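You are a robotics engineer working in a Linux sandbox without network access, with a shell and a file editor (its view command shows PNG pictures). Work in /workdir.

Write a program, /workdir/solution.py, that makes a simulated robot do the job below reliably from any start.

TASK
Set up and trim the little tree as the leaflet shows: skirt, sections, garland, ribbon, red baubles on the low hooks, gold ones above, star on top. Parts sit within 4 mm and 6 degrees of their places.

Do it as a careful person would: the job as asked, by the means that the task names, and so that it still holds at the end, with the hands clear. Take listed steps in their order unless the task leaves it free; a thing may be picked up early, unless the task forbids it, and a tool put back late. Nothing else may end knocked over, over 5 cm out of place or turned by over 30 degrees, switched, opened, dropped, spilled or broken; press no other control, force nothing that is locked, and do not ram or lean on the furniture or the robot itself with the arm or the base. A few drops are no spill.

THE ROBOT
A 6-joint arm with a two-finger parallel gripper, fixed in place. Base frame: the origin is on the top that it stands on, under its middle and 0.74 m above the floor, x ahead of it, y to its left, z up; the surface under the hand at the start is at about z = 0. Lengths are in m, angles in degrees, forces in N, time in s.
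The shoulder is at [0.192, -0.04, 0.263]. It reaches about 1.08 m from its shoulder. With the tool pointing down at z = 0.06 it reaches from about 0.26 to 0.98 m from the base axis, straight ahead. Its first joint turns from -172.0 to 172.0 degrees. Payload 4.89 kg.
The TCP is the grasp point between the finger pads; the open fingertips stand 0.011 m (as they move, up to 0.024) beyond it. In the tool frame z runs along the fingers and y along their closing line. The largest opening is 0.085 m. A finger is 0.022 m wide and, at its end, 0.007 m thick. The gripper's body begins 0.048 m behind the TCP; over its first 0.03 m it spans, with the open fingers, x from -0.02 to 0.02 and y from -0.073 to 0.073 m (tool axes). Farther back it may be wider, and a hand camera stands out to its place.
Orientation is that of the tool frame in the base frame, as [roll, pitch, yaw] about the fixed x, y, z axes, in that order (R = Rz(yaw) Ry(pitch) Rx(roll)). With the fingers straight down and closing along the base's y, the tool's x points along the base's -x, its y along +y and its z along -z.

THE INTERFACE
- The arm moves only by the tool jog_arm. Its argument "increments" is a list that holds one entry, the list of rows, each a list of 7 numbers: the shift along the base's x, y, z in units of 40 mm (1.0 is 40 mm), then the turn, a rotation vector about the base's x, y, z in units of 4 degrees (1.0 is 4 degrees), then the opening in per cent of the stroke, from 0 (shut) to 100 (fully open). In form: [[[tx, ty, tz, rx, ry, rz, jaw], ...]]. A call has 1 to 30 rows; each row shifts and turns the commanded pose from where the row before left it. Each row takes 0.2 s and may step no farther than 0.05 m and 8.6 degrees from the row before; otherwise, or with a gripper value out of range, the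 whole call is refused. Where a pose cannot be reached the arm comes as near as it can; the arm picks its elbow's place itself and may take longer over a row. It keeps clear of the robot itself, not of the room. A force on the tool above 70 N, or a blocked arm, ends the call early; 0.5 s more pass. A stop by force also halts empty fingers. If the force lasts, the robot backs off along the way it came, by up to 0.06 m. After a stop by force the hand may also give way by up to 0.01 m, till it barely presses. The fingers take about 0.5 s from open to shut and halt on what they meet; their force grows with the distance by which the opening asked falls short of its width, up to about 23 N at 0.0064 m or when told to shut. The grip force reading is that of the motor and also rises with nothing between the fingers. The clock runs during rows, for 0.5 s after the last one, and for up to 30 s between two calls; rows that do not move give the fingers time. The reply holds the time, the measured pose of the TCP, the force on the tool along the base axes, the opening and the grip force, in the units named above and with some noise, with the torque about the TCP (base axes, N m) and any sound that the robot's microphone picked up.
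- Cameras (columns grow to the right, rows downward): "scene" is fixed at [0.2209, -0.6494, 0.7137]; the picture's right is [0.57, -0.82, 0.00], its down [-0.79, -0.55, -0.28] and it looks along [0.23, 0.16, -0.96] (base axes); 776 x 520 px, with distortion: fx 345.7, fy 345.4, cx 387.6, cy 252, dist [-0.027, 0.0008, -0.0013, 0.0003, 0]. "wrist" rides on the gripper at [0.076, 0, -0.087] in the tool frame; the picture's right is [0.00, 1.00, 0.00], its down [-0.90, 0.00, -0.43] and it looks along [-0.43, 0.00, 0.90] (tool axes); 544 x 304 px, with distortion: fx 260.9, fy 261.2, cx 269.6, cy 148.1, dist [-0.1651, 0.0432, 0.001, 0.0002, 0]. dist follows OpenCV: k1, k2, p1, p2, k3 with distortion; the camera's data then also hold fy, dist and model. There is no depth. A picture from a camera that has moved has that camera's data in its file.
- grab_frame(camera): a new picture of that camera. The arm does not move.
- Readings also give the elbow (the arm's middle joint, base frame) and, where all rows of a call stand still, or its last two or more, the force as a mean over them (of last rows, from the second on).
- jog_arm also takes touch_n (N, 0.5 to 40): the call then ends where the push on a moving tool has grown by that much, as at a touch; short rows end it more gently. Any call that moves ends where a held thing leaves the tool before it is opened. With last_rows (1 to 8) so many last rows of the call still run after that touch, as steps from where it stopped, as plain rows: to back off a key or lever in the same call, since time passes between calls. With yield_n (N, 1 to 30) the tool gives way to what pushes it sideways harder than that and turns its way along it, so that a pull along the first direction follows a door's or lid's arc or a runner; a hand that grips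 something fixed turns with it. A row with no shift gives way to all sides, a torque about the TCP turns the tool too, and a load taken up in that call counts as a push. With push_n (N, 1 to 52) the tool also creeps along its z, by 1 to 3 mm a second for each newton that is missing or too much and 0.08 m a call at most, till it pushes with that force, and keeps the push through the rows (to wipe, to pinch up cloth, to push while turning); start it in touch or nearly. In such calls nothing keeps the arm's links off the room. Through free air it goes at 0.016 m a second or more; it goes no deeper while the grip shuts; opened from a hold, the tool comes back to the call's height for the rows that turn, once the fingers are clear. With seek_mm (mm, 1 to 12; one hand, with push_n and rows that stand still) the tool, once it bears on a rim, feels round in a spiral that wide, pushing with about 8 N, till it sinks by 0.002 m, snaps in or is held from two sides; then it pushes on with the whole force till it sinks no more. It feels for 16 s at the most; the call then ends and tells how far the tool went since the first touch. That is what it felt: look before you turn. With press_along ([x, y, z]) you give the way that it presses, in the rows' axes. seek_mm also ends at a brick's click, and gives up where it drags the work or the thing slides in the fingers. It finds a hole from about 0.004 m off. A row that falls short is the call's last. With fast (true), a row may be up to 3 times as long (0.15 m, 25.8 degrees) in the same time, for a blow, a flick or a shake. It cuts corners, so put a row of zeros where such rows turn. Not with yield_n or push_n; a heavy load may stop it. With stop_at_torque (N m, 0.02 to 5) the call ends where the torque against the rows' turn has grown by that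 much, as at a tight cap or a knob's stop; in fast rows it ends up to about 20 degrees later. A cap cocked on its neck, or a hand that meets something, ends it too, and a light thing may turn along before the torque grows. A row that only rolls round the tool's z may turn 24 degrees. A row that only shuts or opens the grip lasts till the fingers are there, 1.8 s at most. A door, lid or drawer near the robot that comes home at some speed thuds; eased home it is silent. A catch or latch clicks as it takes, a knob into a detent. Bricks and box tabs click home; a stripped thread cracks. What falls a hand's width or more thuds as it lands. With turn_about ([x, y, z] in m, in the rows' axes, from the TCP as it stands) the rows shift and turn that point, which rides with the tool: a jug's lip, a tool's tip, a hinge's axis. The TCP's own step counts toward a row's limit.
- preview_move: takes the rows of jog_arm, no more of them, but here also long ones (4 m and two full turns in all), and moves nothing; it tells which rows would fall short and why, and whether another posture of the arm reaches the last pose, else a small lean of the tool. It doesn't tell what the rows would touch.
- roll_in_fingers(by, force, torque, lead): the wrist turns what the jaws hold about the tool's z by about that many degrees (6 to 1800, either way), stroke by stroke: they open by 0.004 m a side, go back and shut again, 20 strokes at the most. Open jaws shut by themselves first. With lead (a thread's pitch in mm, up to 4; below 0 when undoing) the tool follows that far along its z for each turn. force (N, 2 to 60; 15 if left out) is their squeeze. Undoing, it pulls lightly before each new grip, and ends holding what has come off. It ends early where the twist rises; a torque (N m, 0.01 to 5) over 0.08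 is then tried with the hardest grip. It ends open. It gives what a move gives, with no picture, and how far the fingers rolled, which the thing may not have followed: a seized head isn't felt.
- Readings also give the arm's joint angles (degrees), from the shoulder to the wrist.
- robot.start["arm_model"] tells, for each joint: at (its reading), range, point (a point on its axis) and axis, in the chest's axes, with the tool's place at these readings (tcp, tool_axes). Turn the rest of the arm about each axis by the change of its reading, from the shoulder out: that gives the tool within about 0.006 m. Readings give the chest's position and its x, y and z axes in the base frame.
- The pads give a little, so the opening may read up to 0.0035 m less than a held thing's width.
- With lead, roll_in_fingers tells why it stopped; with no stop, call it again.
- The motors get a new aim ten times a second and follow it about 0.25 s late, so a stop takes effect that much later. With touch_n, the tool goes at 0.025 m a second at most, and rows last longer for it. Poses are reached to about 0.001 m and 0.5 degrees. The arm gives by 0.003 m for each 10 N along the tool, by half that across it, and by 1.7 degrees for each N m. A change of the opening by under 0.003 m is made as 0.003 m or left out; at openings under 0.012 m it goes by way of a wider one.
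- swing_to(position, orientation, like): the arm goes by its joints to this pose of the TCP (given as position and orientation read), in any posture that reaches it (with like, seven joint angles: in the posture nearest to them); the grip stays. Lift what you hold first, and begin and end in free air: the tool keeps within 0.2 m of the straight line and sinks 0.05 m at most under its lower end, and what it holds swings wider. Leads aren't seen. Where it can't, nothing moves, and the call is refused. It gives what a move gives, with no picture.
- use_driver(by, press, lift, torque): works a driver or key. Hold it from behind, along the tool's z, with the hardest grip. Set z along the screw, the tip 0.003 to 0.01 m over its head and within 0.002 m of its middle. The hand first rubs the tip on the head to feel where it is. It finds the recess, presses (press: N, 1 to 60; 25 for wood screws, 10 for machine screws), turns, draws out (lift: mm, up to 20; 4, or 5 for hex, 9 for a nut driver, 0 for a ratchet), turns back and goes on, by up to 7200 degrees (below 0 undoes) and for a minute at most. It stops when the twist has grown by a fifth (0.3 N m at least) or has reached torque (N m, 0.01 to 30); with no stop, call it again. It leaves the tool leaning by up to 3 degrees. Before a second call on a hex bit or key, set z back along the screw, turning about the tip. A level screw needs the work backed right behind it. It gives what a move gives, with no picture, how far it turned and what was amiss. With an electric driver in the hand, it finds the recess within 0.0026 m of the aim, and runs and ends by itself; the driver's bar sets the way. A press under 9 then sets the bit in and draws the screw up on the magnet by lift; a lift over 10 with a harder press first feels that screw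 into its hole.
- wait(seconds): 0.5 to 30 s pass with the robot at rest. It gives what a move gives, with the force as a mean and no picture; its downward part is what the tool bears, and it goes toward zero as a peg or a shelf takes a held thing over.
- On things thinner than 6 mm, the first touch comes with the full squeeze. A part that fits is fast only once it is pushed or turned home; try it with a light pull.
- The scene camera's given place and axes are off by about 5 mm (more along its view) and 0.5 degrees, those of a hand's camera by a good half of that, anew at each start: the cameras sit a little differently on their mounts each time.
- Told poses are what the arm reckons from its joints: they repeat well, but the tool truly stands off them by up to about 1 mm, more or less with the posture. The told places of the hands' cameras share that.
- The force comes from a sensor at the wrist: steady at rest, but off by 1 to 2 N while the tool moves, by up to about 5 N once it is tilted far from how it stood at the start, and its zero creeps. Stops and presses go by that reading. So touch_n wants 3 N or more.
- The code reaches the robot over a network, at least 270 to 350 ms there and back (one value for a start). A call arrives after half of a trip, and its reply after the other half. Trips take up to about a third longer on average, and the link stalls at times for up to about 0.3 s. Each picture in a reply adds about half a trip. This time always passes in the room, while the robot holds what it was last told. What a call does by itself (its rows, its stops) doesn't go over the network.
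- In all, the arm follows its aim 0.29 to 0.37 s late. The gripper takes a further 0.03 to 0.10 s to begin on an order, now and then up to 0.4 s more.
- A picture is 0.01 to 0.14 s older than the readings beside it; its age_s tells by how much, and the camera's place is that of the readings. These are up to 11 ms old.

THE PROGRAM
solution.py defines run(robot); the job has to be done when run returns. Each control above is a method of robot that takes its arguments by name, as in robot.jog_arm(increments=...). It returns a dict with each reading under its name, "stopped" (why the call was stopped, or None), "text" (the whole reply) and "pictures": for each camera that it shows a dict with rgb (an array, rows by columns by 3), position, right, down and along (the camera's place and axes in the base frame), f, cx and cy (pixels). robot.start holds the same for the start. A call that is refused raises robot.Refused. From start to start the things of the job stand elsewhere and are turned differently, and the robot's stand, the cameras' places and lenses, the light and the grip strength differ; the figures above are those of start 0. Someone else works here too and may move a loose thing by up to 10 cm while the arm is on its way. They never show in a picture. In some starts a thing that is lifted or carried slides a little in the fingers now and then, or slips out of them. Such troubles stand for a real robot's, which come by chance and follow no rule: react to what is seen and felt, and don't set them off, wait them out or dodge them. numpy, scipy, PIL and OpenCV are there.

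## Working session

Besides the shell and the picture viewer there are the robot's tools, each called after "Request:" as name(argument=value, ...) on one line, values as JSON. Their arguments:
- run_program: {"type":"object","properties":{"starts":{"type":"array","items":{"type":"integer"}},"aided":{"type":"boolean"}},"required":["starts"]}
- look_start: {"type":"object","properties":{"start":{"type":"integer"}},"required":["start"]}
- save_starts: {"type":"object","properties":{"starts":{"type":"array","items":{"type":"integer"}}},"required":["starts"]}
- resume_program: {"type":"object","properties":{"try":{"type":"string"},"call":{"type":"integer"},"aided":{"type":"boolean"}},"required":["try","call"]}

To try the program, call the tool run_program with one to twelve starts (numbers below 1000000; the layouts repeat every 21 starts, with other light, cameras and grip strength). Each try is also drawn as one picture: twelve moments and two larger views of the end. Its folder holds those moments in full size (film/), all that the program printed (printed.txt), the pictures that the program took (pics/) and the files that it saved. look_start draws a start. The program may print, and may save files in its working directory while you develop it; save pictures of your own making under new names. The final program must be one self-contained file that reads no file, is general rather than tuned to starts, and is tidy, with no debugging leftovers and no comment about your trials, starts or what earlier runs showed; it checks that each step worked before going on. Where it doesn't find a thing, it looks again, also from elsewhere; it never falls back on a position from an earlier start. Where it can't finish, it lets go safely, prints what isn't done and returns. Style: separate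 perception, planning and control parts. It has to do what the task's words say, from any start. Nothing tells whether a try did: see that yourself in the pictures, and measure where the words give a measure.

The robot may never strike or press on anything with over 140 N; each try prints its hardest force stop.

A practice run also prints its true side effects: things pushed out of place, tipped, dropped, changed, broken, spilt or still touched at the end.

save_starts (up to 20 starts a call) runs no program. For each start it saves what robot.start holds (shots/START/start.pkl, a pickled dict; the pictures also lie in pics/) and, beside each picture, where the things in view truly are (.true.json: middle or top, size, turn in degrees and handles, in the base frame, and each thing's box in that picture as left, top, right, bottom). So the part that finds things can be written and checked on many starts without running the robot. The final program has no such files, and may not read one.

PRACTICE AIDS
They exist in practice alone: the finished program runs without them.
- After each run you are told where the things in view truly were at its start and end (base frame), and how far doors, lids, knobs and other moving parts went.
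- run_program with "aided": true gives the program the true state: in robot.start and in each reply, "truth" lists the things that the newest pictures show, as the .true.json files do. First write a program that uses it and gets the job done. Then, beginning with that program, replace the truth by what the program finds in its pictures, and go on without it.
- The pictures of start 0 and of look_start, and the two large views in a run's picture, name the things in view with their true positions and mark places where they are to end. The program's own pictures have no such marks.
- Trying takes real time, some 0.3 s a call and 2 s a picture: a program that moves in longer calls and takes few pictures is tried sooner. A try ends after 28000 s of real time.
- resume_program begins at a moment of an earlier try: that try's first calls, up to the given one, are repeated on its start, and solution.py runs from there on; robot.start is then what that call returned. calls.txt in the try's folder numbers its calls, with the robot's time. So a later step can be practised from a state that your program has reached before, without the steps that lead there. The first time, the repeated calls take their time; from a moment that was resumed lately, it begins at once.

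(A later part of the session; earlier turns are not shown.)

```bash
cd /workdir && cat src/26_leaflet.py src/28_scene.py src/30_plan.py
```

```text
def matched_points(first, second):
    """Points in space of the marks that two pictures both show."""
    sift, rays = cv2.SIFT_create(contrastThreshold=0.02), []
    features = [sift.detectAndCompute(view.data["rgb"][..., 1].copy(), np.isfinite(view.cues[0]).astype(np.uint8))
                for view in (first, second)]
    if min(len(spots) for spots, _ in features) < 2:
        return np.zeros((0, 3))
    pairs = [best for best, other in cv2.BFMatcher().knnMatch(features[0][1], features[1][1], k=2)
             if best.distance < 0.8 * other.distance]
    for view, (spots, _), which in zip((first, second), features, ("queryIdx", "trainIdx")):
        rays.append(view.rays(np.array([spots[getattr(pair, which)].pt for pair in pairs]).reshape(-1, 2)))
    base, normal = second.eye.p - first.eye.p, np.cross(*rays)
    squares = np.sum(normal ** 2, 1) + 1e-12
    along = np.sum(np.cross(base, rays[1]) * normal, 1) / squares
    sound = (np.abs(normal @ base) < 0.002 * np.sqrt(squares)) & (along > 0.1) & (squares > 0.01)
    return (first.eye.p + along[:, None] * rays[0])[sound]


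def find_leaflet(views):
    """The middle of the leaflet's lower edge, with x the way that it faces; None if its print is not seen."""
    points = np.vstack([matched_points(a, b) for a, b in zip(views, views[1:])])
    points = points[(points[:, 2] > 0.012) & (points[:, 2] < LEAFLET_HEIGHT)]
    best = []
    for yaw in np.arange(-180, 180, 1.0):
        feet = points @ heading(yaw) + points[:, 2] * np.tan(np.radians(LEAFLET_LEAN))
        together = np.abs(feet[:, None] - feet) < 0.004
        if len(feet) and together.sum(1).max() > len(best):
            best, facing = np.flatnonzero(together[together.sum(1).argmax()]), yaw
            foot = feet[best].mean()
    if len(best) < 25:
        return None
    ends = np.sort(points[best] @ heading(facing + 90))[[1, -2]]
    if np.ptp(ends) < 0.75 * LEAFLET_WIDTH:
        return None
    return upright(foot * heading(facing) + ends.mean() * heading(facing + 90), facing)


LEAST_SHARE = {"stand": 0.45, "skirt": 0.4, "large": 0.15, "middle": 0.15, "small": 0.16, "garland": 0.35,
               "ribbon": 0.2, "tray": 0.25, "red": 0.25, "gold": 0.25, "star": 0.1,
               "ball": 0.58, "loop": 0.25, "fallen star": 0.3}
EVERYWHERE = np.append(WORK_LOW + WORK_HIGH, 0) / 2, np.linalg.norm(WORK_HIGH - WORK_LOW) / 2      # centre and radius


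def convincing(fix, what):
    return fix is not None and fix.hits > 4 and fix.share > LEAST_SHARE[what]


def calibrate(sightings):
    """Fits the camera's seat on its mount to round parts, each given with views from several sides.

    Moves the parts to where they were measured, and returns the least share of any view of the first one.
    """
    pairs = [(view, k, part) for k, (part, views) in enumerate(sightings) for view in views]

    def frames(x):
        shifts = x[6:].reshape(-1, 2) @ np.eye(2, 3)
        return [part.frame.shifted(shift) for (part, _), shift in zip(sightings, shifts)]

    doubt = np.append(doubts(3, 3, 3, 0.5, 0.5, 0.5), [0.004] * 2 * len(sightings))
    x, counts = adjust([(view, outline_of(part.kind)) for view, _, part in pairs],
                       lambda x: [(view.told @ nudge(x[:6])).inverse() @ frames(x)[k] for view, k, _ in pairs], doubt, 6)
    pairs[0][0].camera.mount = nudge(x[:6])
    for (part, _), frame in zip(sightings, frames(x)):
        part.frame = frame
    return min(hits / max(sought, 1) for hits, sought in counts[:len(sightings[0][1])])


class Scene:
    """Where the things of the job are, as far as the pictures have shown."""

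    def __init__(self):
        self.parts = {kind: Part(kind + " section" * (kind in SECTIONS), kind)
                      for kind in ("skirt", "stand") + SECTIONS + RINGS}
        for k, pocket in enumerate(POCKETS):
            kind = BAUBLES[k // 4]
            self.parts[f"{kind} {k % 4 + 1}"] = Part(f"{kind} bauble {k % 4 + 1}", kind, seat=Frame(pocket))
        self.parts["star"] = Part("star", "star", seat=Frame(TRAY_STAR))
        self.tray = self.leaflet = None
        self.places = []       # where parts have stood, and so there is table top

    def of_kind(self, *kinds):
        return [part for part in self.parts.values() if part.kind in kinds]

    def others(self, part):
        return [other for other in self.parts.values() if other is not part and other.frame is not None]

    @property
    def in_pockets(self):
        return [part for part in self.of_kind(*BAUBLES) if part.seat is not None]

    def accept(self, part, fix, what=None):
        """Takes a fix for the place of a part if it is convincing, and tells whether it was."""
        if convincing(fix, what or part.kind):
            part.frame, part.astray = fix.frame, False
            return True
        return False

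    def spot_level(self, part, views, centre, radius):
        """Seeks a round part that stands on the table. Tells whether it was found."""
        points = table_grid(centre * [1, 1, 0], radius, 0.006)
        for other in self.others(part):
            if other.frame.p[2] < 0.05 and not other.fitted:
                points = points[np.linalg.norm((points - other.frame.p)[:, :2], axis=1) > 0.8 * other.shape.radius]
        unmoved = part.frame and close_in(views, part.kind, part.frame, False)
        return self.accept(part, best_of(filter(None, [unmoved, find_level(views, part.kind, points)])))

    def spot_kit(self, views):
        """Seeks the loose parts, which stand on the table, and the tray. Tells whether all of them are known now."""
        for part in self.parts.values():
            if not part.fitted and part.kind not in TRINKETS:
                self.spot_level(part, views, *(EVERYWHERE if part.frame is None else (part.frame.p, 0.03)))
        self.spot_tray(views, *EVERYWHERE)
        return all(part.frame is not None for part in self.parts.values())

    def spot_fallen(self, part, views, centre, radius, closely=False):
        """Seeks a part that may lie in any way, also on other things. Tells whether it was found.

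        Which way a bauble's loop points is made out only in views taken closely.
        """
        points = table_grid(centre * [1, 1, 0], radius, 0.004 if part.kind in TRINKETS else 0.006)
        relief = Relief(self.others(part), self.tray)
        views = [view.without(other for other in self.others(part) if other.kind in BAUBLES) for view in views]
        if part.kind in BAUBLES:
            if not self.accept(part, find_ball(views, part.kind, points, relief), "ball"):
                return False
            part.astray = True
            return not closely or np.linalg.norm(part.middle - centre) > 0.02 or self.accept(part, find_loop(views, part.middle), "loop")
        if part.kind == "star":
            return self.accept(part, find_star(views, points, relief), "fallen star")
        level = find_level(views, part.kind, points)
        fixes = [find_propped(views, part.kind, points, relief)] if radius < 0.3 else []
        if level:
            fixes += [replace(level, hits=1.2 * level.hits), close_in(views, part.kind, level.frame, True)]
        if level and part.kind == "ribbon":
            fixes.append(close_in(views, part.kind, level.frame @ RIBBON_INVERTED, False))
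        return self.accept(part, best_of(filter(None, fixes)))

    def spot_tray(self, views, centre, radius):
        """Seeks the tray, which tells where the parts in it are. Tells whether it was found."""
        outline = tray_outline(self.in_pockets)
        fix = self.tray and measure(views, outline, self.tray, doubts(3, 3, 0, 0, 0, 2))
        if not convincing(fix, "tray"):
            fix = find_tray(views, outline, centre * [1, 1, 0], radius)
        if convincing(fix, "tray"):
            self.tray = fix.frame
            for part in self.parts.values():
                if part.seat is not None:
                    part.frame = self.tray @ part.seat
        return convincing(fix, "tray")

    def spot_tree(self, views):
        """Seeks the tree by its widest part. If it has clearly been moved, notes it and tells so."""
        tree = [part for part in self.parts.values() if part.fitted]
        widest = max(tree, key=lambda part: part.shape.radius)
        near = close_in(views, widest.kind, widest.frame, False)
        far = find_level(views, widest.kind, table_grid(widest.frame.p, 0.13, 0.006))
        fix = far if far and far.hits > 2 * near.hits and far.share > 0.35 else near
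        shift = (fix.frame.p - self.parts["stand"].frame.p) * [1, 1, 0]
        if not convincing(fix, widest.kind) or np.linalg.norm(shift) < 0.003:
            return False
        for part in tree:
            part.frame = part.frame.shifted(shift)
        return True

    def refine(self, part, views):
        """Measures a resting part where it is taken to be. Tells whether it is there."""
        pivot, turning = Frame(part.middle, part.frame.R), 2 * bool(part.shape.period)
        if part.kind in BAUBLES:
            doubt = doubts(1, 1, 0.7, 3, 3, 4)
        elif part.seat is not None:
            doubt = doubts(0.7, 0.7, 0, 0, 0, 2)
        elif part.frame.on_table:
            doubt = doubts(2, 2, 0, 0, 0, turning)
        else:
            doubt = doubts(1.5, 1.5, 1.5, 2, 2, turning)
        return self.accept(part, measure(views, outline_of(part.kind), part.frame, doubt, pivot))

    def confirm(self, part, *views):
        """Measures a part that should be in its place on the tree. Tells whether it is there."""
        if part.kind in BAUBLES:
            return self.accept(part, measure_hanging(*views, part.kind, part.frame))
        if part.shape.hook:
            return self.accept(part, measure_section(views, part.kind, part.frame))
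        doubt = doubts(4, 4, 1, 2, 2, 0) if part.kind in RINGS else doubts(1.5, 1.5, 1, 0, 0, 3 * bool(part.shape.period))
        return self.accept(part, measure(views, outline_of(part.kind), part.frame, doubt))

# ======================================================================================
# Planning
# ======================================================================================

FROM_ABOVE = -20.0         # the hand's lean at which the camera looks straight down
APPROACH = 0.045           # how far the hand goes straight before a grip


def solve_arm(p, R):
    """Joint angles and link points for many hand poses; NaN where a pose is out of reach."""
    z = R[:, :, 2]
    wrist = p - TOOL_LENGTH * z
    w = wrist - SHOULDER
    with np.errstate(invalid="ignore"):
        q1 = np.arctan2(w[:, 1], w[:, 0]) - np.arcsin(WRIST_OFFSET / np.hypot(w[:, 0], w[:, 1]))
        out, side = heading(np.degrees(q1)), heading(np.degrees(q1) + 90)
        q5 = np.arccos(np.sum(z * side, 1))
        slope = np.arctan2(np.sum(z * out, 1), z[:, 2]) % (2 * np.pi) - np.pi / 2
        link = np.sin(slope)[:, None] * out + np.cos(slope)[:, None] * UP
        reach, rise = np.sum((w - WRIST_LINK * link) * out, 1), (w - WRIST_LINK * link)[:, 2]
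        q3 = np.arccos((reach ** 2 + rise ** 2 - UPPER_ARM ** 2 - FOREARM ** 2) / (2 * UPPER_ARM * FOREARM))
    q2 = np.arctan2(reach, rise) - np.arctan2(FOREARM * np.sin(q3), UPPER_ARM + FOREARM * np.cos(q3))
    q6 = np.arctan2(np.sum(np.cross(-link, R[:, :, 0]) * z, 1), np.sum(-link * R[:, :, 0], 1))
    angles = np.degrees(np.stack([q1, q2, q3, q2 + q3 - slope + np.pi / 2, q5, q6], 1))
    elbow = SHOULDER + UPPER_ARM * (np.sin(q2)[:, None] * out + np.cos(q2)[:, None] * UP)
    return angles, (wrist, link, side, elbow)


def arm_spheres(wrist, link, side, elbow):
    """Spheres (poses, spheres, 4) round the wrist links, and round the forearm and upper arm."""
    def chain(a, b, r0, r1, n):
        t = np.linspace(0, 1, n)[None, :, None]
        return np.concatenate([a[:, None] * (1 - t) + b[:, None] * t,
                               np.broadcast_to(r0 + (r1 - r0) * t, (len(a), n, 1))], 2)
    knee = wrist - WRIST_LINK * link
    near = [chain(wrist, knee - 0.02 * link, 0.044, 0.044, 4), chain(knee, knee - 0.15 * side, 0.044, 0.044, 5)]
    far = [chain(knee - 0.127 * side, elbow, 0.042, 0.052, 11),
           chain(elbow + 0.14 * side, SHOULDER + 0.14 * side, 0.074, 0.078, 9)]
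    return np.concatenate(near, 1), np.concatenate(far, 1)


def mast_room(p, wrist, link, side, elbow):
    """How much further the arm keeps from the mast on its stand than the robot demands."""
    knee = wrist - WRIST_LINK * link
    end = knee - 0.127 * side
    guards = [(p, 0.16)] + [(knee - along * side, 0.076) for along in (0.0, 0.075, 0.15)]
    guards += [(end + share * (elbow - end), keep) for share, keep in ((1 / 6, 0.105), (1 / 2, 0.076), (5 / 6, 0.091))]
    return np.min([np.linalg.norm(point[:, :2] - MAST, axis=1) - keep for point, keep in guards], 0)


def hand_spheres(gap):
    """Spheres in the tool frame that cover the fingers, the gripper's body and the camera."""
    g, tip = gap / 2, fingertip(gap)
    fingers, body = [], []
    for s in (-1, 1):
        for x in (-1, 1):
            fingers += [(0.0078 * x, s * (g + 0.0035), tip - 0.003 - 0.009 * k, 0.0036) for k in range(4)]
            fingers += [(0.004 * x, s * (g + 0.008), tip - back, 0.0047) for back in (0.012, 0.022, 0.032)]
            fingers += [(0.011 * x, s * (g + 0.008), tip - 0.046, 0.0085),
                        (0.005 * x, s * (g + 0.024), tip - 0.048, 0.008)]
        joint, driver = np.array([g + 0.024, tip - 0.048]), np.array([0.061, -0.072 - 0.25 * g])
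        for t, x, radius in ((0.2, -0.005, 0.009), (0.2, 0.005, 0.009), (0.4, 0, 0.012), (0.7, 0, 0.012), (1.0, 0, 0.012)):
            y, z = joint + t * (driver - joint)
            body.append((x, s * y, z, radius))
        body += [(0, s * 0.018, -0.07, 0.022), (0, s * 0.018, -0.09, 0.025),
                 (-0.042, s * 0.008, -0.094, 0.016), (-0.042, s * 0.008, -0.11, 0.016)]
    body += [(0, 0, -z, 0.04) for z in np.arange(0.13, 0.28, 0.028)]
    body += [(0.082, 0, -0.099, 0.021), (0.055, 0, -0.115, 0.014)]
    return np.array(fingers + body)


def load_spheres(kind, held):
    """Spheres in the tool frame that cover a part in the hand."""
    return placed_spheres(part_spheres(kind), *stacked([held]))[0]


class Obstacles:
    """Distances, up to FAR, from spheres to the table, the robot's stand, the leaflet, the tray and the parts."""
    FAR = 0.05

    def __init__(self, parts, tray=None, leaflet=None, ground=0.0):
        self.ground = ground
        self.boxes = [PLATE]
        if tray is not None:
            self.boxes.append((tray.raised(TRAY_HALF[2]), TRAY_HALF))
        if leaflet is not None:
            sheet = leaflet @ Frame(np.zeros(3), turn([0, -LEAFLET_LEAN, 0])) @ upright([-0.02, 0, LEAFLET_HEIGHT / 2])
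            self.boxes.append((sheet, np.array([0.025, LEAFLET_WIDTH / 2 + 0.015, LEAFLET_HEIGHT / 2 + 0.003])))
        self.parts = [part for part in parts if part.frame is not None]

    def clearance(self, spheres):
        """Least distance for each pose, given spheres as (poses, spheres, 4)."""
        rooms = [np.minimum((spheres[..., 2] - spheres[..., 3]).min(1), self.FAR)]
        rooms += [box_clearance(*box, spheres) for box in self.boxes] + [part_clearance(part, spheres) for part in self.parts]
        return np.minimum.reduce(rooms)


def box_clearance(frame, half, spheres):
    """Least distance from a box for each pose, given spheres as (poses, spheres, 4)."""
    d = np.abs((spheres[..., :3].reshape(-1, 3) - frame.p) @ frame.R) - half
    outside = np.maximum(d, 0)
    distances = np.sqrt(np.einsum("ij,ij->i", outside, outside)) + np.minimum(d.max(1), 0)
    return (distances.reshape(spheres.shape[:2]) - spheres[..., 3]).min(1)


def part_clearance(part, spheres):
    """Least distance from one part for each pose, given spheres as (poses, spheres, 4)."""
    strokes, extras = np.array(part.shape.outline), np.array(part_extras(part.kind)).reshape(-1, 4)
    size = max(np.hypot(strokes[:, 0:4:2], strokes[:, 1:4:2]).max(), np.linalg.norm(extras[:, :3], axis=1).max(initial=0))
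    offsets = spheres[..., :3] - part.frame.p
    near = np.einsum("nki,nki->nk", offsets, offsets) < (size + spheres[..., 3] + Obstacles.FAR) ** 2
    local = offsets[near] @ part.frame.R
    r, z = np.hypot(local[:, 0], local[:, 1]), local[:, 2]
    best = (pair_distances(local, extras[:, :3]) - extras[:, 3]).min(1, initial=1.0)
    for r0, z0, r1, z1, thick in strokes:
        dr, dz = r1 - r0, z1 - z0
        t = np.clip(((r - r0) * dr + (z - z0) * dz) / (dr * dr + dz * dz + 1e-12), 0, 1)
        best = np.minimum(best, np.hypot(r - r0 - t * dr, z - z0 - t * dz) - thick)
    distances = np.full(near.shape, Obstacles.FAR)
    distances[near] = best - spheres[..., 3][near]
    return distances.min(1)


def pair_distances(a, b):
    squares = np.sum(a * a, -1)[..., :, None] + np.sum(b * b, -1)[..., None, :] - 2 * a @ np.swapaxes(b, -1, -2)
    return np.sqrt(np.maximum(squares, 0))


def placed_spheres(spheres, p, R):
    centres = spheres[:, :3] @ np.swapaxes(R, 1, 2) + p[:, None]
    return np.concatenate([centres, np.broadcast_to(spheres[:, 3:], (len(p), len(spheres), 1))], 2)


def sphere_clearance(a, b):
    return (pair_distances(a[..., :3], b[..., :3]) - a[..., 3:] - b[..., None, :, 3]).min((1, 2))


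def body_room(hand, near, far):
    """How much further hand and arm keep from the rest of the robot than it demands."""
    return np.minimum.reduce([sphere_clearance(hand, far) - 0.01, sphere_clearance(hand, COLUMN) - 0.012,
                              sphere_clearance(near, COLUMN) - 0.024, box_clearance(*PLATE, hand) - 0.002,
                              box_clearance(*PLATE, np.concatenate([near, far[:, :4]], 1)) - 0.025])


def clearances(poses, gap, obstacles, load=None):
    """For each hand pose the least distance of robot and load from everything; -1 if out of reach.

    Coming close to the robot's own limits, for which it reckons with open fingers, counts as a small distance.
    """
    p, R = stacked(poses)
    angles, links = solve_arm(p, R)
    slack = np.minimum(0.003 * np.minimum(angles - JOINT_LOW, JOINT_HIGH - angles).min(1), mast_room(p, *links))
    good, result = slack > 0, np.full(len(poses), -1.0)
    if not good.any():
        return result
    near, far = arm_spheres(*(link[good] for link in links))
    hand, open_hand = (placed_spheres(np.vstack([hand_spheres(g)] + ([] if load is None else [load])), p[good], R[good]) for g in (gap, STROKE))
    slack = np.minimum(slack[good], body_room(open_hand, near, far))
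    room = np.minimum.reduce([obstacles.clearance(hand), (hand[..., 2] - hand[..., 3]).min(1) - obstacles.ground,
                              obstacles.clearance(np.concatenate([near, far], 1)) - 0.01, 2 * slack - 0.003])
    result[good] = np.where(slack > -0.004, room, -1)
    return result


def straight(a, b, step=0.01, angle=3.0):
    """Poses along the straight way from a (left out) to b."""
    spin_by = Rotation.from_matrix(b.R @ a.R.T).as_rotvec(degrees=True)
    n = int(np.ceil(max(np.linalg.norm(b.p - a.p) / step, np.linalg.norm(spin_by) / angle, 1)))
    t = np.arange(1, n + 1)[:, None] / n
    return [Frame(p, R @ a.R) for p, R in zip(a.p + t * (b.p - a.p), turn(t * spin_by))]


def polar(pose):
    """A hand pose as radius, azimuth, height, yaw from the azimuth, lean and roll."""
    yaw, lean, roll = hand_angles(pose)
    wrist = pose.p - TOOL_LENGTH * pose.R[:, 2] - SHOULDER
    forbidden = bearing(wrist) - np.degrees(np.arcsin(min(1, WRIST_OFFSET / np.hypot(*wrist[:2]))))
    azimuth = bearing(pose.p - SHOULDER)
    return np.array([np.hypot(*(pose.p - SHOULDER)[:2]), azimuth, pose.p[2],
                     (yaw - forbidden) % 360 + forbidden - azimuth, lean, roll])


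def polar_way(nodes):
    steps = []
    for a, b in zip(nodes, nodes[1:]):
        d = np.abs(b - a)
        length = np.linalg.norm([d[0], np.radians(d[1]) * max(a[0], b[0]), d[2]])
        n = int(np.ceil(max(length / 0.012, (d[1] + d[3]) / 6, d[4] / 5, d[5] / 5)))
        steps += [a + (b - a) * k / n for k in range(1, n + 1)]
    radius, azimuth, z, yaw, lean, roll = np.array(steps or nodes).T
    points = SHOULDER * [1, 1, 0] + radius[:, None] * heading(azimuth) + z[:, None] * UP
    return [Frame(p, R) for p, R in zip(points, hand_turns(azimuth + yaw, lean, roll))]


def candidate_ways(start, goal):
    """Nodes of ways from start to goal, the shortest first. They rise, swing wide, straighten the hand or sidestep."""
    a, b = polar(start), polar(goal)
    heights = [0.0] + [z for z in np.arange(0.08, 0.56, 0.04) if z > min(a[2], b[2])]
    rng = np.random.default_rng(0)

    def nodes(first, last, height, radius, straighten):
        way = np.array([a, first, first, first, last, last, last, b])
        way[2:6, 2] = np.maximum(way[2:6, 2], height)
        if radius:
            way[3:5, 0] = radius
        if straighten:
            way[3:5, 4:] = 0.0
        return way

    def sidestep(pose):
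        if rng.random() < 0.5:
            return polar(pose.backed(rng.choice([0.0, 0.0, 0.03, 0.06, 0.1])))
        return polar(pose.shifted(rng.uniform(0.02, 0.09) * heading(rng.uniform(0, 360)) + rng.uniform(0, 0.02) * UP))

    def length(way):
        steps = np.diff(way, axis=0)
        return np.linalg.norm(steps[:, :3] * [1, np.radians(a[0] + b[0]) / 2, 1], axis=1).sum() + 0.001 * np.abs(steps[:, 4]).sum()

    ways = [nodes(a, b, *style) for style in product(heights, (0, 0.55), (False, True))]
    ways += [nodes(sidestep(start), sidestep(goal), rng.choice(heights), rng.choice([0, 0, 0, 0.35, 0.42, 0.55, 0.7]), k % 3 == 0)
             for k in range(400)]
    return sorted(ways, key=length)


def clear_ways(start, goal, gap, obstacles, load=None):
    """Clear ways for the hand that go over or round things where they must: the roomy ones first, by length."""
    ends = clearances([start, goal], gap, obstacles, load)
    if ends[1] <= -1:
        return

    def lack(way):
        """The share of the wanted room that the way lacks. Close to its ends it may be as near to things as they are."""
        points = np.array([pose.p for pose in way])
        wanted = np.minimum(*[max(room, -0.01) - 0.002 + 0.12 * np.linalg.norm(points - end.p, axis=1)
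                              for room, end in zip(ends, (start, goal))]).clip(max=0.025)
        room = clearances(way, gap, obstacles, load)
        return np.inf if np.any(room < np.minimum(wanted, 0)) else np.max((wanted - room) / np.maximum(wanted, 0.004))

    narrow, least = [], np.inf
    for nodes in candidate_ways(start, goal):
        way = polar_way(nodes)[:-1] + [goal]
        angles, _ = solve_arm(*stacked([start] + way))
        if not np.all(np.abs(np.diff(angles, axis=0)) < 25) or lack(way[::4]) >= least:
            continue
        short = lack(way)
        if short <= 0:
            yield way
        elif short < least:
            narrow, least = [way] + narrow, short
    yield from narrow


def withdrawing_ways(pose, gap, obstacles, load):
    """Short ways out of a narrow place, the best first: up or back, or else to a side."""
    outwards = [pose.raised(0.04), pose.backed(0.04), pose.backed(0.03).raised(0.02)]
    for ends in (outwards, [pose.shifted(0.03 * direction) for direction in all_round(30)[:16]]):
        ways = [straight(pose, end, 0.005) for end in ends]
        yield from sorted(ways, key=lambda way: -np.minimum(clearances(way, gap, obstacles, load), 0.01).mean())


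def viewing_poses(target, distance, yaw, lean, obstacles, loose_yaw=None):
    """Clear hand poses from which the camera sees the target above the fingers, the best first.

    They look as nearly as they can like a hand at yaw and lean. With loose_yaw only the line of sight
    counts, and the hand rather stays near that yaw.
    """
    sight = CAMERA_AT + distance * turn([0, 6, 0]) @ CAMERA_LOOKS
    poses = [hand_pose(target, yaw + a, b) for a in np.arange(-180, 180, 15) for b in lean % 10 + np.arange(-60, 51, 10)]
    poses = [pose.shifted(-pose.R @ sight) for pose in poses]
    line_of_sight, wanted = unit(sight - CAMERA_AT), hand_pose(target, yaw, lean)

    def cost(pose):
        askew = np.degrees(np.linalg.norm((pose.R - wanted.R) @ line_of_sight))
        return askew + (0.5 * abs(wrap(pose.yaw - yaw)) if loose_yaw is None else 0.04 * abs(wrap(pose.yaw - loose_yaw)))

    rooms = np.minimum(clearances(poses, 0.0, obstacles), clearances(poses, STROKE, obstacles))
    return sorted((pose for pose, room in zip(poses, rooms) if room > 0.022), key=cost)


def slanting_poses(target, distance, yaw, obstacles, blinds):
    """Clear hand poses that look down aslant at a target, the best first: near this yaw, and with no blinds in the way."""
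    poses = [pose for further in (0.0, 0.05) for pose in viewing_poses(target, distance + further, yaw, FROM_ABOVE, obstacles)]
    if not poses:
        return []
    lines = np.array([pose(CAMERA_AT) - target for pose in poses])
    rays = target + unit(lines)[:, None] * np.arange(0.03, 0.2, 0.01)[:, None]
    hidden = blinds.clearance(np.concatenate([rays, np.zeros_like(rays[..., :1])], -1)) < 0.012
    costs = 100 * hidden + np.abs(np.degrees(np.arccos(unit(lines)[:, 2])) - 40) + 600 * np.linalg.norm(lines, axis=1)
    costs += [0.05 * abs(wrap(pose.yaw - yaw)) + 0.3 * abs(hand_angles(pose)[1]) for pose in poses]
    return [poses[k] for k in np.argsort(costs)]


def checking_views(part, axis):
    """Target, distance, yaw and lean of the views in which a part on the tree can be checked."""
    if part.kind in BAUBLES:
        outward = bearing(part.frame.p - axis)
        return [(part.frame(0.05 * UP), 0.22, outward, 30)] + [(part.middle, 0.2, outward + side, 25) for side in (25, -25)]
    if part.kind == "star":
        return [(part.middle, 0.22, part.frame.yaw + side, 30) for side in (90, 270, 60, 240)]
    if part.kind == "small":
        return [(part.frame(0.03 * UP), 0.3, yaw, 30) for yaw in (180, 90, 0, -90)]
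    return [(part.frame.p, 0.2 + 1.1 * part.shape.radius, 90 * k, FROM_ABOVE + 12 * k) for k in range(4)]


def effort(a, b):
    """Roughly how far the hand has to go between two poses, in metres."""
    d = polar(b) - polar(a)
    return float(np.linalg.norm(b.p - a.p) + 0.002 * (abs(d[1] + d[3]) + abs(d[4]) + abs(d[5])))
```

```bash
cd /workdir && cat src/35_grips.py src/40_arm.py
```

```text
@dataclass(frozen=True, eq=False)
class Grip:
    hand: Frame        # in the frame of the part
    width: float
    opening: float     # before the grip
    release: float     # opening that lets it go
    cost: float
    sink: float = 0.0  # how far the loosened fingers have to slide down before they can open
    retreat: float = 0.06      # how far the hand then goes straight back

    @property
    def held(self):
        return self.hand.inverse()


def pinch(point, yaw, lean, width, depth=0.0, roll=0.0):
    """The hand with its fingertips this deep past a point."""
    hand = Frame(np.array(point, float), turn(roll * heading(yaw)) @ hand_turns(yaw, lean, 0.0))
    return hand.backed(fingertip(width) - depth)


def dip(lean):
    """How far the corner of a leaning fingertip lies below its middle."""
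    return 0.011 * abs(np.sin(np.radians(lean)))


def trunk_grips(kind):
    lowest, width, leans = {"skirt": (0.029, 0.033, (0, 15, -15)), "large": (0.058, 0.019, (0, 15, 25, 35, -20)),
                            "middle": (0.0525, 0.019, (0, 15, 25, -20)), "small": (0.076, 0.010, (0, 20, -20))}[kind]
    for lean, yaw in product(leans, np.arange(0.0, 360, 15)):
        yield Grip(pinch((lowest + dip(lean)) * UP, yaw, lean, width), width, width + 0.024, width + 0.018,
                   0.006 * abs(lean) + 0.1 * (lean < 0))


def ring_grips(kind):
    """By the wall, with the pads flat on it."""
    for lean, yaw, side in product((0, -15, 15, -25, 25, -35, 35, -45, 45), np.arange(0.0, 360, 15), (1, -1)):
        if kind == "garland":
            point = 0.064 * heading(yaw) + (0.002 + dip(lean)) * UP
            yield Grip(pinch(point, yaw + 90 * side, lean, 0.011), 0.011, 0.03, 0.021, 0.03 * abs(lean))
        else:
            up_wall = UP * np.cos(np.radians(RIBBON_SLOPE)) - heading(yaw) * np.sin(np.radians(RIBBON_SLOPE))
            point = 0.0508 * heading(yaw) + (0.0095 + dip(lean)) * up_wall - 0.00015 * lean * heading(yaw + 90 * side)
            yield Grip(pinch(point, yaw + 90 * side, lean, 0.004, roll=-side * RIBBON_SLOPE), 0.004, 0.015, 0.013, 0.006 * abs(lean))


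def ball_grip(centre, yaw, lean, roll, cost):
    """By a bauble's ball, near the lower corner of the pads."""
    hand = pinch(centre, yaw, lean, 0.028, 0.004, roll)
    return Grip(hand.shifted(-0.004 * np.sign(lean) * hand.R[:, 0]), 0.028, 0.0345, 0.037, cost)


def bauble_grips(kind):
    """With the loop between or beside the fingers. Those in which the camera sees the loop edge on cost most."""
    for lean, askew, side in product((26, 33, 41, 49, -26, -33, -41, -49, -57, -65), (0, -15, 15, -30, 30, -45, 45), (90, -90)):
        cost = 0.01 * abs(askew) + 0.004 * abs(abs(lean) - 35) + 0.3 * (lean < 0) + 0.4 * (-45 < lean < -30)
        yield ball_grip(BALL_RADIUS * UP, side + askew, lean, 0.0, cost)


def spare_grips(part):
    """More grips for a fallen star, or for a bauble: those are from above whichever way it lies, clear of its loop."""
    if part.kind == "star":
        return [star_front_grip(way * lean, side + askew)
                for lean, way, side, askew in product((68, 80, 94, 108, 122), (1, -1), (90, -90), (0, 12, -12, 24, -24))]
    leans = (0, 13, 20, 26, 33, 41, 49, 57, 65, 72)
    grips = [ball_grip(part.middle, yaw, lean, roll, 0.6 + 0.03 * abs(roll))
             for lean, yaw, roll in product(np.unique([leans, np.negative(leans)]), np.arange(0, 360, 7.5), (0, 8, -8))]
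    rooms = part_clearance(part, placed_spheres(hand_spheres(grips[0].width), *stacked([grip.hand for grip in grips])))
    return [replace(grip, hand=part.frame.inverse() @ grip.hand) for grip, room in zip(grips, rooms) if room > -0.001]


def star_front_grip(lean, side):
    """By the sleeve, under the points."""
    return Grip(pinch(0.0118 * UP, side, lean, 0.018, 0.003), 0.018, 0.026, 0.028, 1.5, sink=0.007, retreat=0.021)


def star_grips(kind):
    """By the sleeve: with a finger on each face of the star, or else from the front, under its points."""
    for lean, askew, side in product((15, 30, 45, 55, 65, -15, -30, -45, -55, -65), (0, -12, 12, -20, 20), (0, 180)):
        if abs(askew) < 15 or abs(lean) > 50:
            yield Grip(pinch((0.006 + dip(lean)) * UP, side + askew, lean, 0.018), 0.018, 0.03, 0.026,
                       0.004 * abs(lean - 20) + 0.03 * abs(askew))
    for lean, side in product((-68, 68, -80, 80), (90, -90)):
        yield star_front_grip(lean, side)


@cache
def grips_for(kind):
    maker = ring_grips if kind in RINGS else bauble_grips if kind in BAUBLES else star_grips if kind == "star" else trunk_grips
    return list(maker(kind))


def hook_notch(section, k):
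    """The notch of a section's hook, and the level direction in which the hook points."""
    return section.frame(section.shape.hook * heading(90 * k) + HOOK_NOTCH_Z * UP), heading(section.frame.yaw + 90 * k)


def hung_frame(section, k):
    """A bauble on a hook, with its y pointing inwards."""
    notch, out = hook_notch(section, k)
    return upright(notch - (LOOP_Z + 0.0085) * UP, bearing(out) + 90)


def threading_shifts(out):
    """Where a bauble passes, from its place on a hook that points out: its loop goes over the tip, inwards, and down."""
    return [along * out + up * UP for along, up in ((0.032, 0.0188), (0.016, 0.0188), (0, 0.0095), (0, 0.0015))]


def hanging_entries(section, k):
    """Ways of a bauble on to a hook, one for each way round."""
    hung = hung_frame(section, k)
    return [[hung.shifted(shift) @ turned(spin(side)) for shift in threading_shifts(-hung.R[:, 1])] for side in (0, 180)]


def stacking_entries(kind, tree):
    """Ways of a part down the tree's axis, one for each turn that it may have there."""
    shape = KINDS[kind]
    above, rest = (0.075, 0.005 + 0.002 * (kind == "ribbon")) if kind in RINGS else (shape.sleeve + (0.035 if kind == "skirt" else 0.012), 0.0)
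    yaws = np.arange(0, 360, 90 if shape.period >= 90 else 15)
    return [[tree @ upright((shape.seat + z) * UP, yaw) for z in (above, (above + rest) / 2, rest)] for yaw in yaws]


def resting_frames(kind, pockets, places):
    """A bauble or the star lying flat on these places of the table, and a bauble upright in these pockets."""
    flat = STAR_LYING if kind == "star" else BAUBLE_LYING
    frames = [upright(place, yaw) @ flat @ turned(spin(side)) for place, yaw, side in product(places, range(0, 360, 90), (0, 180))]
    return frames + [upright(pocket, yaw) for pocket, yaw in product(pockets, range(0, 360, 30)) if kind in BAUBLES]


def staging_frames(bauble, places):
    """A bauble, tilted as it is now, on these places of the table with its loop pointing away from the robot."""
    lying = bauble.frame.shifted(BALL_RADIUS * UP - bauble.middle)
    return [upright(place, bearing(place - SHOULDER) - bearing(lying.R[:, 2]) + aside) @ lying
            for place, aside in product(places, (0, 45, -45))]


def pushing_ways(point, direction, run_up, obstacles):
    """Clear ways on which the side of the shut fingers comes down and then pushes along a direction up to a point."""
    for roll, side in product((0, 20, -20, 35, -35, 50, -50), (1, -1)):
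        hand = hand_pose(point - 0.011 * direction, bearing(side * direction), 0.0, roll).backed(fingertip(0.0))
        start = hand.shifted(-run_up * direction)
        way = [start.backed(APPROACH), start.backed(APPROACH / 2), start, hand]
        if clearances(way[:-1], 0.0, obstacles).min() > 0.001:
            yield way


def risk(room):
    """What a clearance costs: nothing when it is ample, without limit when things overlap."""
    return np.where(room < -0.003, np.inf, 2 * np.exp(-np.maximum(room, -0.003) / 0.004) + np.exp(-np.abs(room) / 0.02))


def leaving_poses(part, hand):
    """The way on which the hand takes a part from where it rests."""
    if part.hook is not None:
        return [hand.shifted(shift) for shift in threading_shifts(-heading(part.frame.yaw + 90))[-2::-1]]
    if part.kind in BAUBLES:
        return [hand.raised(0.009), hand.raised(0.009).backed(0.025)]
    return [hand.raised(0.008), hand.raised(0.03 if part.kind == "star" else 0.02)]


def placing_poses(entry, grip):
    """The hand's way in with a part, and its way out again."""
    hands = [frame @ grip.hand for frame in entry]
    return hands + [hands[-1].backed(grip.retreat * k / 3) for k in (1, 2, 3)]


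def rooms(groups, gap, obstacles, spots=(), loads=None):
    """The least clearance in each of several equally long groups of hand poses.

    Column 0 is that from the obstacles; one more column follows for each of the parts in spots.
    """
    poses = [pose for group in groups for pose in group]
    columns = [clearances(poses, gap, obstacles)]
    if spots:
        hand = placed_spheres(hand_spheres(gap), *stacked(poses))
        columns += [part_clearance(spot, hand) for spot in spots]
    least = np.stack(columns, 1).reshape(len(groups), -1, len(columns)).min(1)
    if loads is not None:
        least = np.minimum(least, np.stack([obstacles.clearance(loads)] + [part_clearance(s, loads) for s in spots], 1))
    return least


def taking_rooms(part, grips, obstacles, spots=()):
    hands = [part.frame @ grip.hand for grip in grips]
    groups = [[hand.backed(APPROACH * k / 4) for k in range(5)] + leaving_poses(part, hand) for hand in hands]
    loads = placed_spheres(part_spheres(part.kind), *stacked([g[-1] @ grip.held for g, grip in zip(groups, grips)]))
    return rooms(groups, grips[0].opening, obstacles, spots, loads)


def placing_costs(entries, grip, obstacles):
    return risk(rooms([placing_poses(entry, grip) for entry in entries], grip.release, obstacles)[:, 0])


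def rank_entries(entries, grip, obstacles, hand):
    """Those entries that are clear, the roomiest and the nearest to the hand first."""
    costs = placing_costs(entries, grip, obstacles) + [0.1 * effort(hand, entry[0] @ grip.hand) for entry in entries]
    return [entries[k] for k in np.argsort(costs) if np.isfinite(costs[k])]


def eased_entries(entries, grip, planned, obstacles):
    """Clear entries for a bauble that sits aslant in the hand. Where room is short, it goes on its hook aslant."""
    slant = Rotation.from_matrix(planned.hand.R @ grip.held.R).as_rotvec(degrees=True)
    top, ranked = upright((LOOP_Z + LOOP_RADIUS) * UP), []
    for share, entry in product((0.0, 0.3, 0.6, 1.0), entries):
        entry = [frame @ top @ turned(turn(share * slant)) @ top.inverse() for frame in entry]
        ranked.append((placing_costs([entry], grip, obstacles)[0] + 0.1 * share * np.linalg.norm(slant), entry))
    return [entry for cost, entry in sorted(ranked, key=lambda item: item[0]) if np.isfinite(cost)]


def rank_grips(part, grips, entries, obstacles, count):
    """The best grips for a part, each after its cost: the hand is clear both where it takes it and where it sets it."""
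    costs = risk(taking_rooms(part, grips, obstacles)[:, 0]) + [grip.cost for grip in grips] if grips else []
    ranked = []
    for k in np.argsort(costs):
        if np.isinf(costs[k]) or (len(ranked) >= count and costs[k] > ranked[count - 1][0]):
            break
        cost = costs[k] + placing_costs(entries, grips[k], obstacles).min()
        if np.isfinite(cost):
            ranked = sorted(ranked + [(cost, grips[k])], key=lambda item: item[0])
    return ranked[:count]


EASY_COST, SHIFTING_COST = 3.3, 7.0        # of a grip with room to spare, and of setting a bauble down elsewhere first


def hanging_grips(part, entries, obstacles):
    """The grips with which a bauble is better hung at once than set down elsewhere first."""
    ranked = rank_grips(part, grips_for(part.kind), entries, obstacles, 10)
    if not ranked or ranked[0][0] > EASY_COST:
        ranked += rank_grips(part, spare_grips(part), entries, obstacles, 10)
    return [grip for cost, grip in ranked if cost < SHIFTING_COST]


def resting_entries(part, pockets, places, entries, obstacles):
    """Ever wider choices of ways to set a bauble or the star down.

    First come those after which it is easiest to take for one of its entries; the last only bring it into the open.
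    """
    grips, frames = grips_for(part.kind), resting_frames(part.kind, pockets, places)
    later = np.array([grip.cost + placing_costs(entries, grip, obstacles).min() for grip in grips])
    grips, later = list(compress(grips, later <= later.min() + 3.0)), later[later <= later.min() + 3.0]
    costs = np.array([np.min(later + risk(taking_rooms(replace(part, frame=frame), grips, obstacles)[:, 0])) for frame in frames])
    choices = [list(compress(frames, costs < costs.min() + slack)) for slack in (1.0, 4.0)]
    if part.kind in BAUBLES:
        choices.append(staging_frames(part, places))
    return [[[frame.raised(0.03), frame.raised(0.002)] for frame in choice] for choice in choices if choice]


def plan_hanging(baubles, section, hooks, obstacles):
    """The choices of bauble and hook to go on with, each after the cost of hanging them all.

    The obstacles leave these baubles out.
    """
    grips = grips_for(baubles[0].kind)
    entries = [hanging_entries(section, k) for k in hooks]
    spots = baubles + [Part("", baubles[0].kind, pair[0][-1]) for pair in entries]
    taking = [taking_rooms(bauble, grips, obstacles, spots) for bauble in baubles]
    hanging = [rooms([placing_poses(pair[int(grip.hand.R[1, 2] < 0)], grip) for grip in grips], grips[0].release, obstacles, spots,
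                     np.array([[(*frame(BALL_RADIUS * UP), BALL_RADIUS) for frame in pair[0]]])) for pair in entries]
    own = np.array([grip.cost for grip in grips])
    suits_lying = np.array([abs(hand_angles(grip.hand)[1]) > 40 for grip in grips])

    @cache
    def options(left, free):
        found = []
        for b, h in product(left, free):
            present = [0] + [1 + k for k in left - {b}] + [1 + len(baubles) + k for k in range(len(hooks)) if k not in free]
            placing = own + risk(hanging[h][:, present].min(1))
            at_once = np.min(placing + risk(taking[b][:, present].min(1)))
            by_shifting = SHIFTING_COST + min(placing[suits_lying].min(), placing.min() + 4.0, 50.0)
            later = options(left - {b}, free - {h})
            found.append((min(at_once, by_shifting) + (0.99 * later[0][0] if later else 0), b, h))
        return sorted(found)

    return [(cost, baubles[b], hooks[h]) for cost, b, h in options(frozenset(range(len(baubles))), frozenset(range(len(hooks))))]


def trimming_cost(tree, trinkets, tray, leaflet):
    """How hard it will be to hang all baubles on the tree if it stands and is turned like this."""
    built = {kind: Part(kind, kind, tree.raised(KINDS[kind].seat)) for kind in ("skirt",) + SECTIONS + RINGS}
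    total = 0.0
    for kind, waiting in (("red", ("gold", "star")), ("gold", ("star",))):
        others = list(built.values()) + [part for part in trinkets if part.kind in waiting]
        if kind == "gold":
            others += [Part("", "red", hung_frame(built["large"], k)) for k in range(4)]
        baubles = [part for part in trinkets if part.kind == kind]
        total += plan_hanging(baubles, built[TIER[kind]], range(4), Obstacles(others, tray, leaflet))[0][0]
    return total

# ======================================================================================
# Control
# ======================================================================================

class Failure(Exception):
    """A step did not work as planned."""


class Arm:
    """Turns ways and grips into the robot's calls and keeps its newest readings."""

    def __init__(self, robot):
        self.robot = robot
        self.reading = robot.start
        self.opening = min(self.gap, STROKE)
        self.aim = self.pose

    @property
    def pose(self):
        R = Rotation.from_euler("xyz", self.reading["orientation"], degrees=True).as_matrix()
        return Frame(np.array(self.reading["position"], float), R)

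    @property
    def gap(self):
        return float(self.reading["finger_gap"])

    @property
    def force(self):
        return np.array(self.reading["wrist_force"], float)

    def rows(self, poses):
        rows = []
        for last, pose in zip([self.aim] + poses, poses):
            spin_by = Rotation.from_matrix(pose.R @ last.R.T).as_rotvec(degrees=True)
            rows.append([float(v) for v in (*((pose.p - last.p) / 0.04), *(spin_by / 4), 100 * self.opening / STROKE)])
        return rows

    def can_follow(self, way, then=()):
        """Whether the robot itself finds a way, and the poses that follow it, to be in its reach."""
        poses = [way[k] for k in np.unique(np.linspace(0, len(way) - 1, 30 - len(then)).round().astype(int))]
        try:
            return "fall short" not in self.robot.preview_move(increments=[self.rows(poses + list(then))])["text"]
        except self.robot.Refused:
            return False

    def jog(self, poses, **options):
        """One row for each pose. Tells whether all rows ran."""
        rows = self.rows(poses)
        for first in range(0, len(rows), 30):
            self.reading = self.robot.jog_arm(increments=[rows[first:first + 30]], **options)
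            if self.reading["stopped"]:
                self.aim = self.pose
                return False
        self.aim = poses[-1]
        return True

    def follow(self, way, step=0.04, angle=7.5):
        """Runs along a way, starting and stopping smoothly."""
        poses = [self.aim] + list(way)
        turns = Rotation.from_matrix([f.R for f in poses])
        points = np.array([f.p for f in poses])
        cost = np.maximum(np.linalg.norm(np.diff(points, axis=0), axis=1) / step,
                          np.degrees((turns[1:] * turns[:-1].inv()).magnitude()) / angle) + 1e-6
        marks = np.concatenate([[0], np.cumsum(cost)])
        n = int(np.ceil(marks[-1] + 2))
        pace = np.minimum(np.minimum(np.arange(1, n + 1), np.arange(n, 0, -1)) / 3, 1)
        at = np.minimum(np.cumsum(pace) / pace.sum(), 1) * marks[-1]
        rows = [Frame(np.array([np.interp(s, marks, points[:, k]) for k in range(3)]), R)
                for s, R in zip(at, Slerp(marks, turns)(at).as_matrix())]
        return self.jog(rows + rows[-1:])

    def reckon(self):
        """In free air the measured pose is the commanded one: this takes out what has crept in."""
        self.aim = self.pose

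    def move(self, pose, step=0.02):
        return self.follow([pose], step, 5.0)

    def feel(self, pose, force, step=0.0015):
        """Creeps straight to a pose. Tells whether it met something on the way."""
        way = straight(self.aim, pose, step)
        return not self.jog(way, touch_n=force)

    def grip(self, opening):
        self.opening = float(np.clip(opening, 0, STROKE))
        self.jog([self.aim])

    def rest(self):
        """The force on the tool at rest."""
        self.reading = self.robot.wait(seconds=0.5)
        return self.force

    def picture(self):
        return self.robot.grab_frame(camera="wrist")["pictures"]["wrist"]
```

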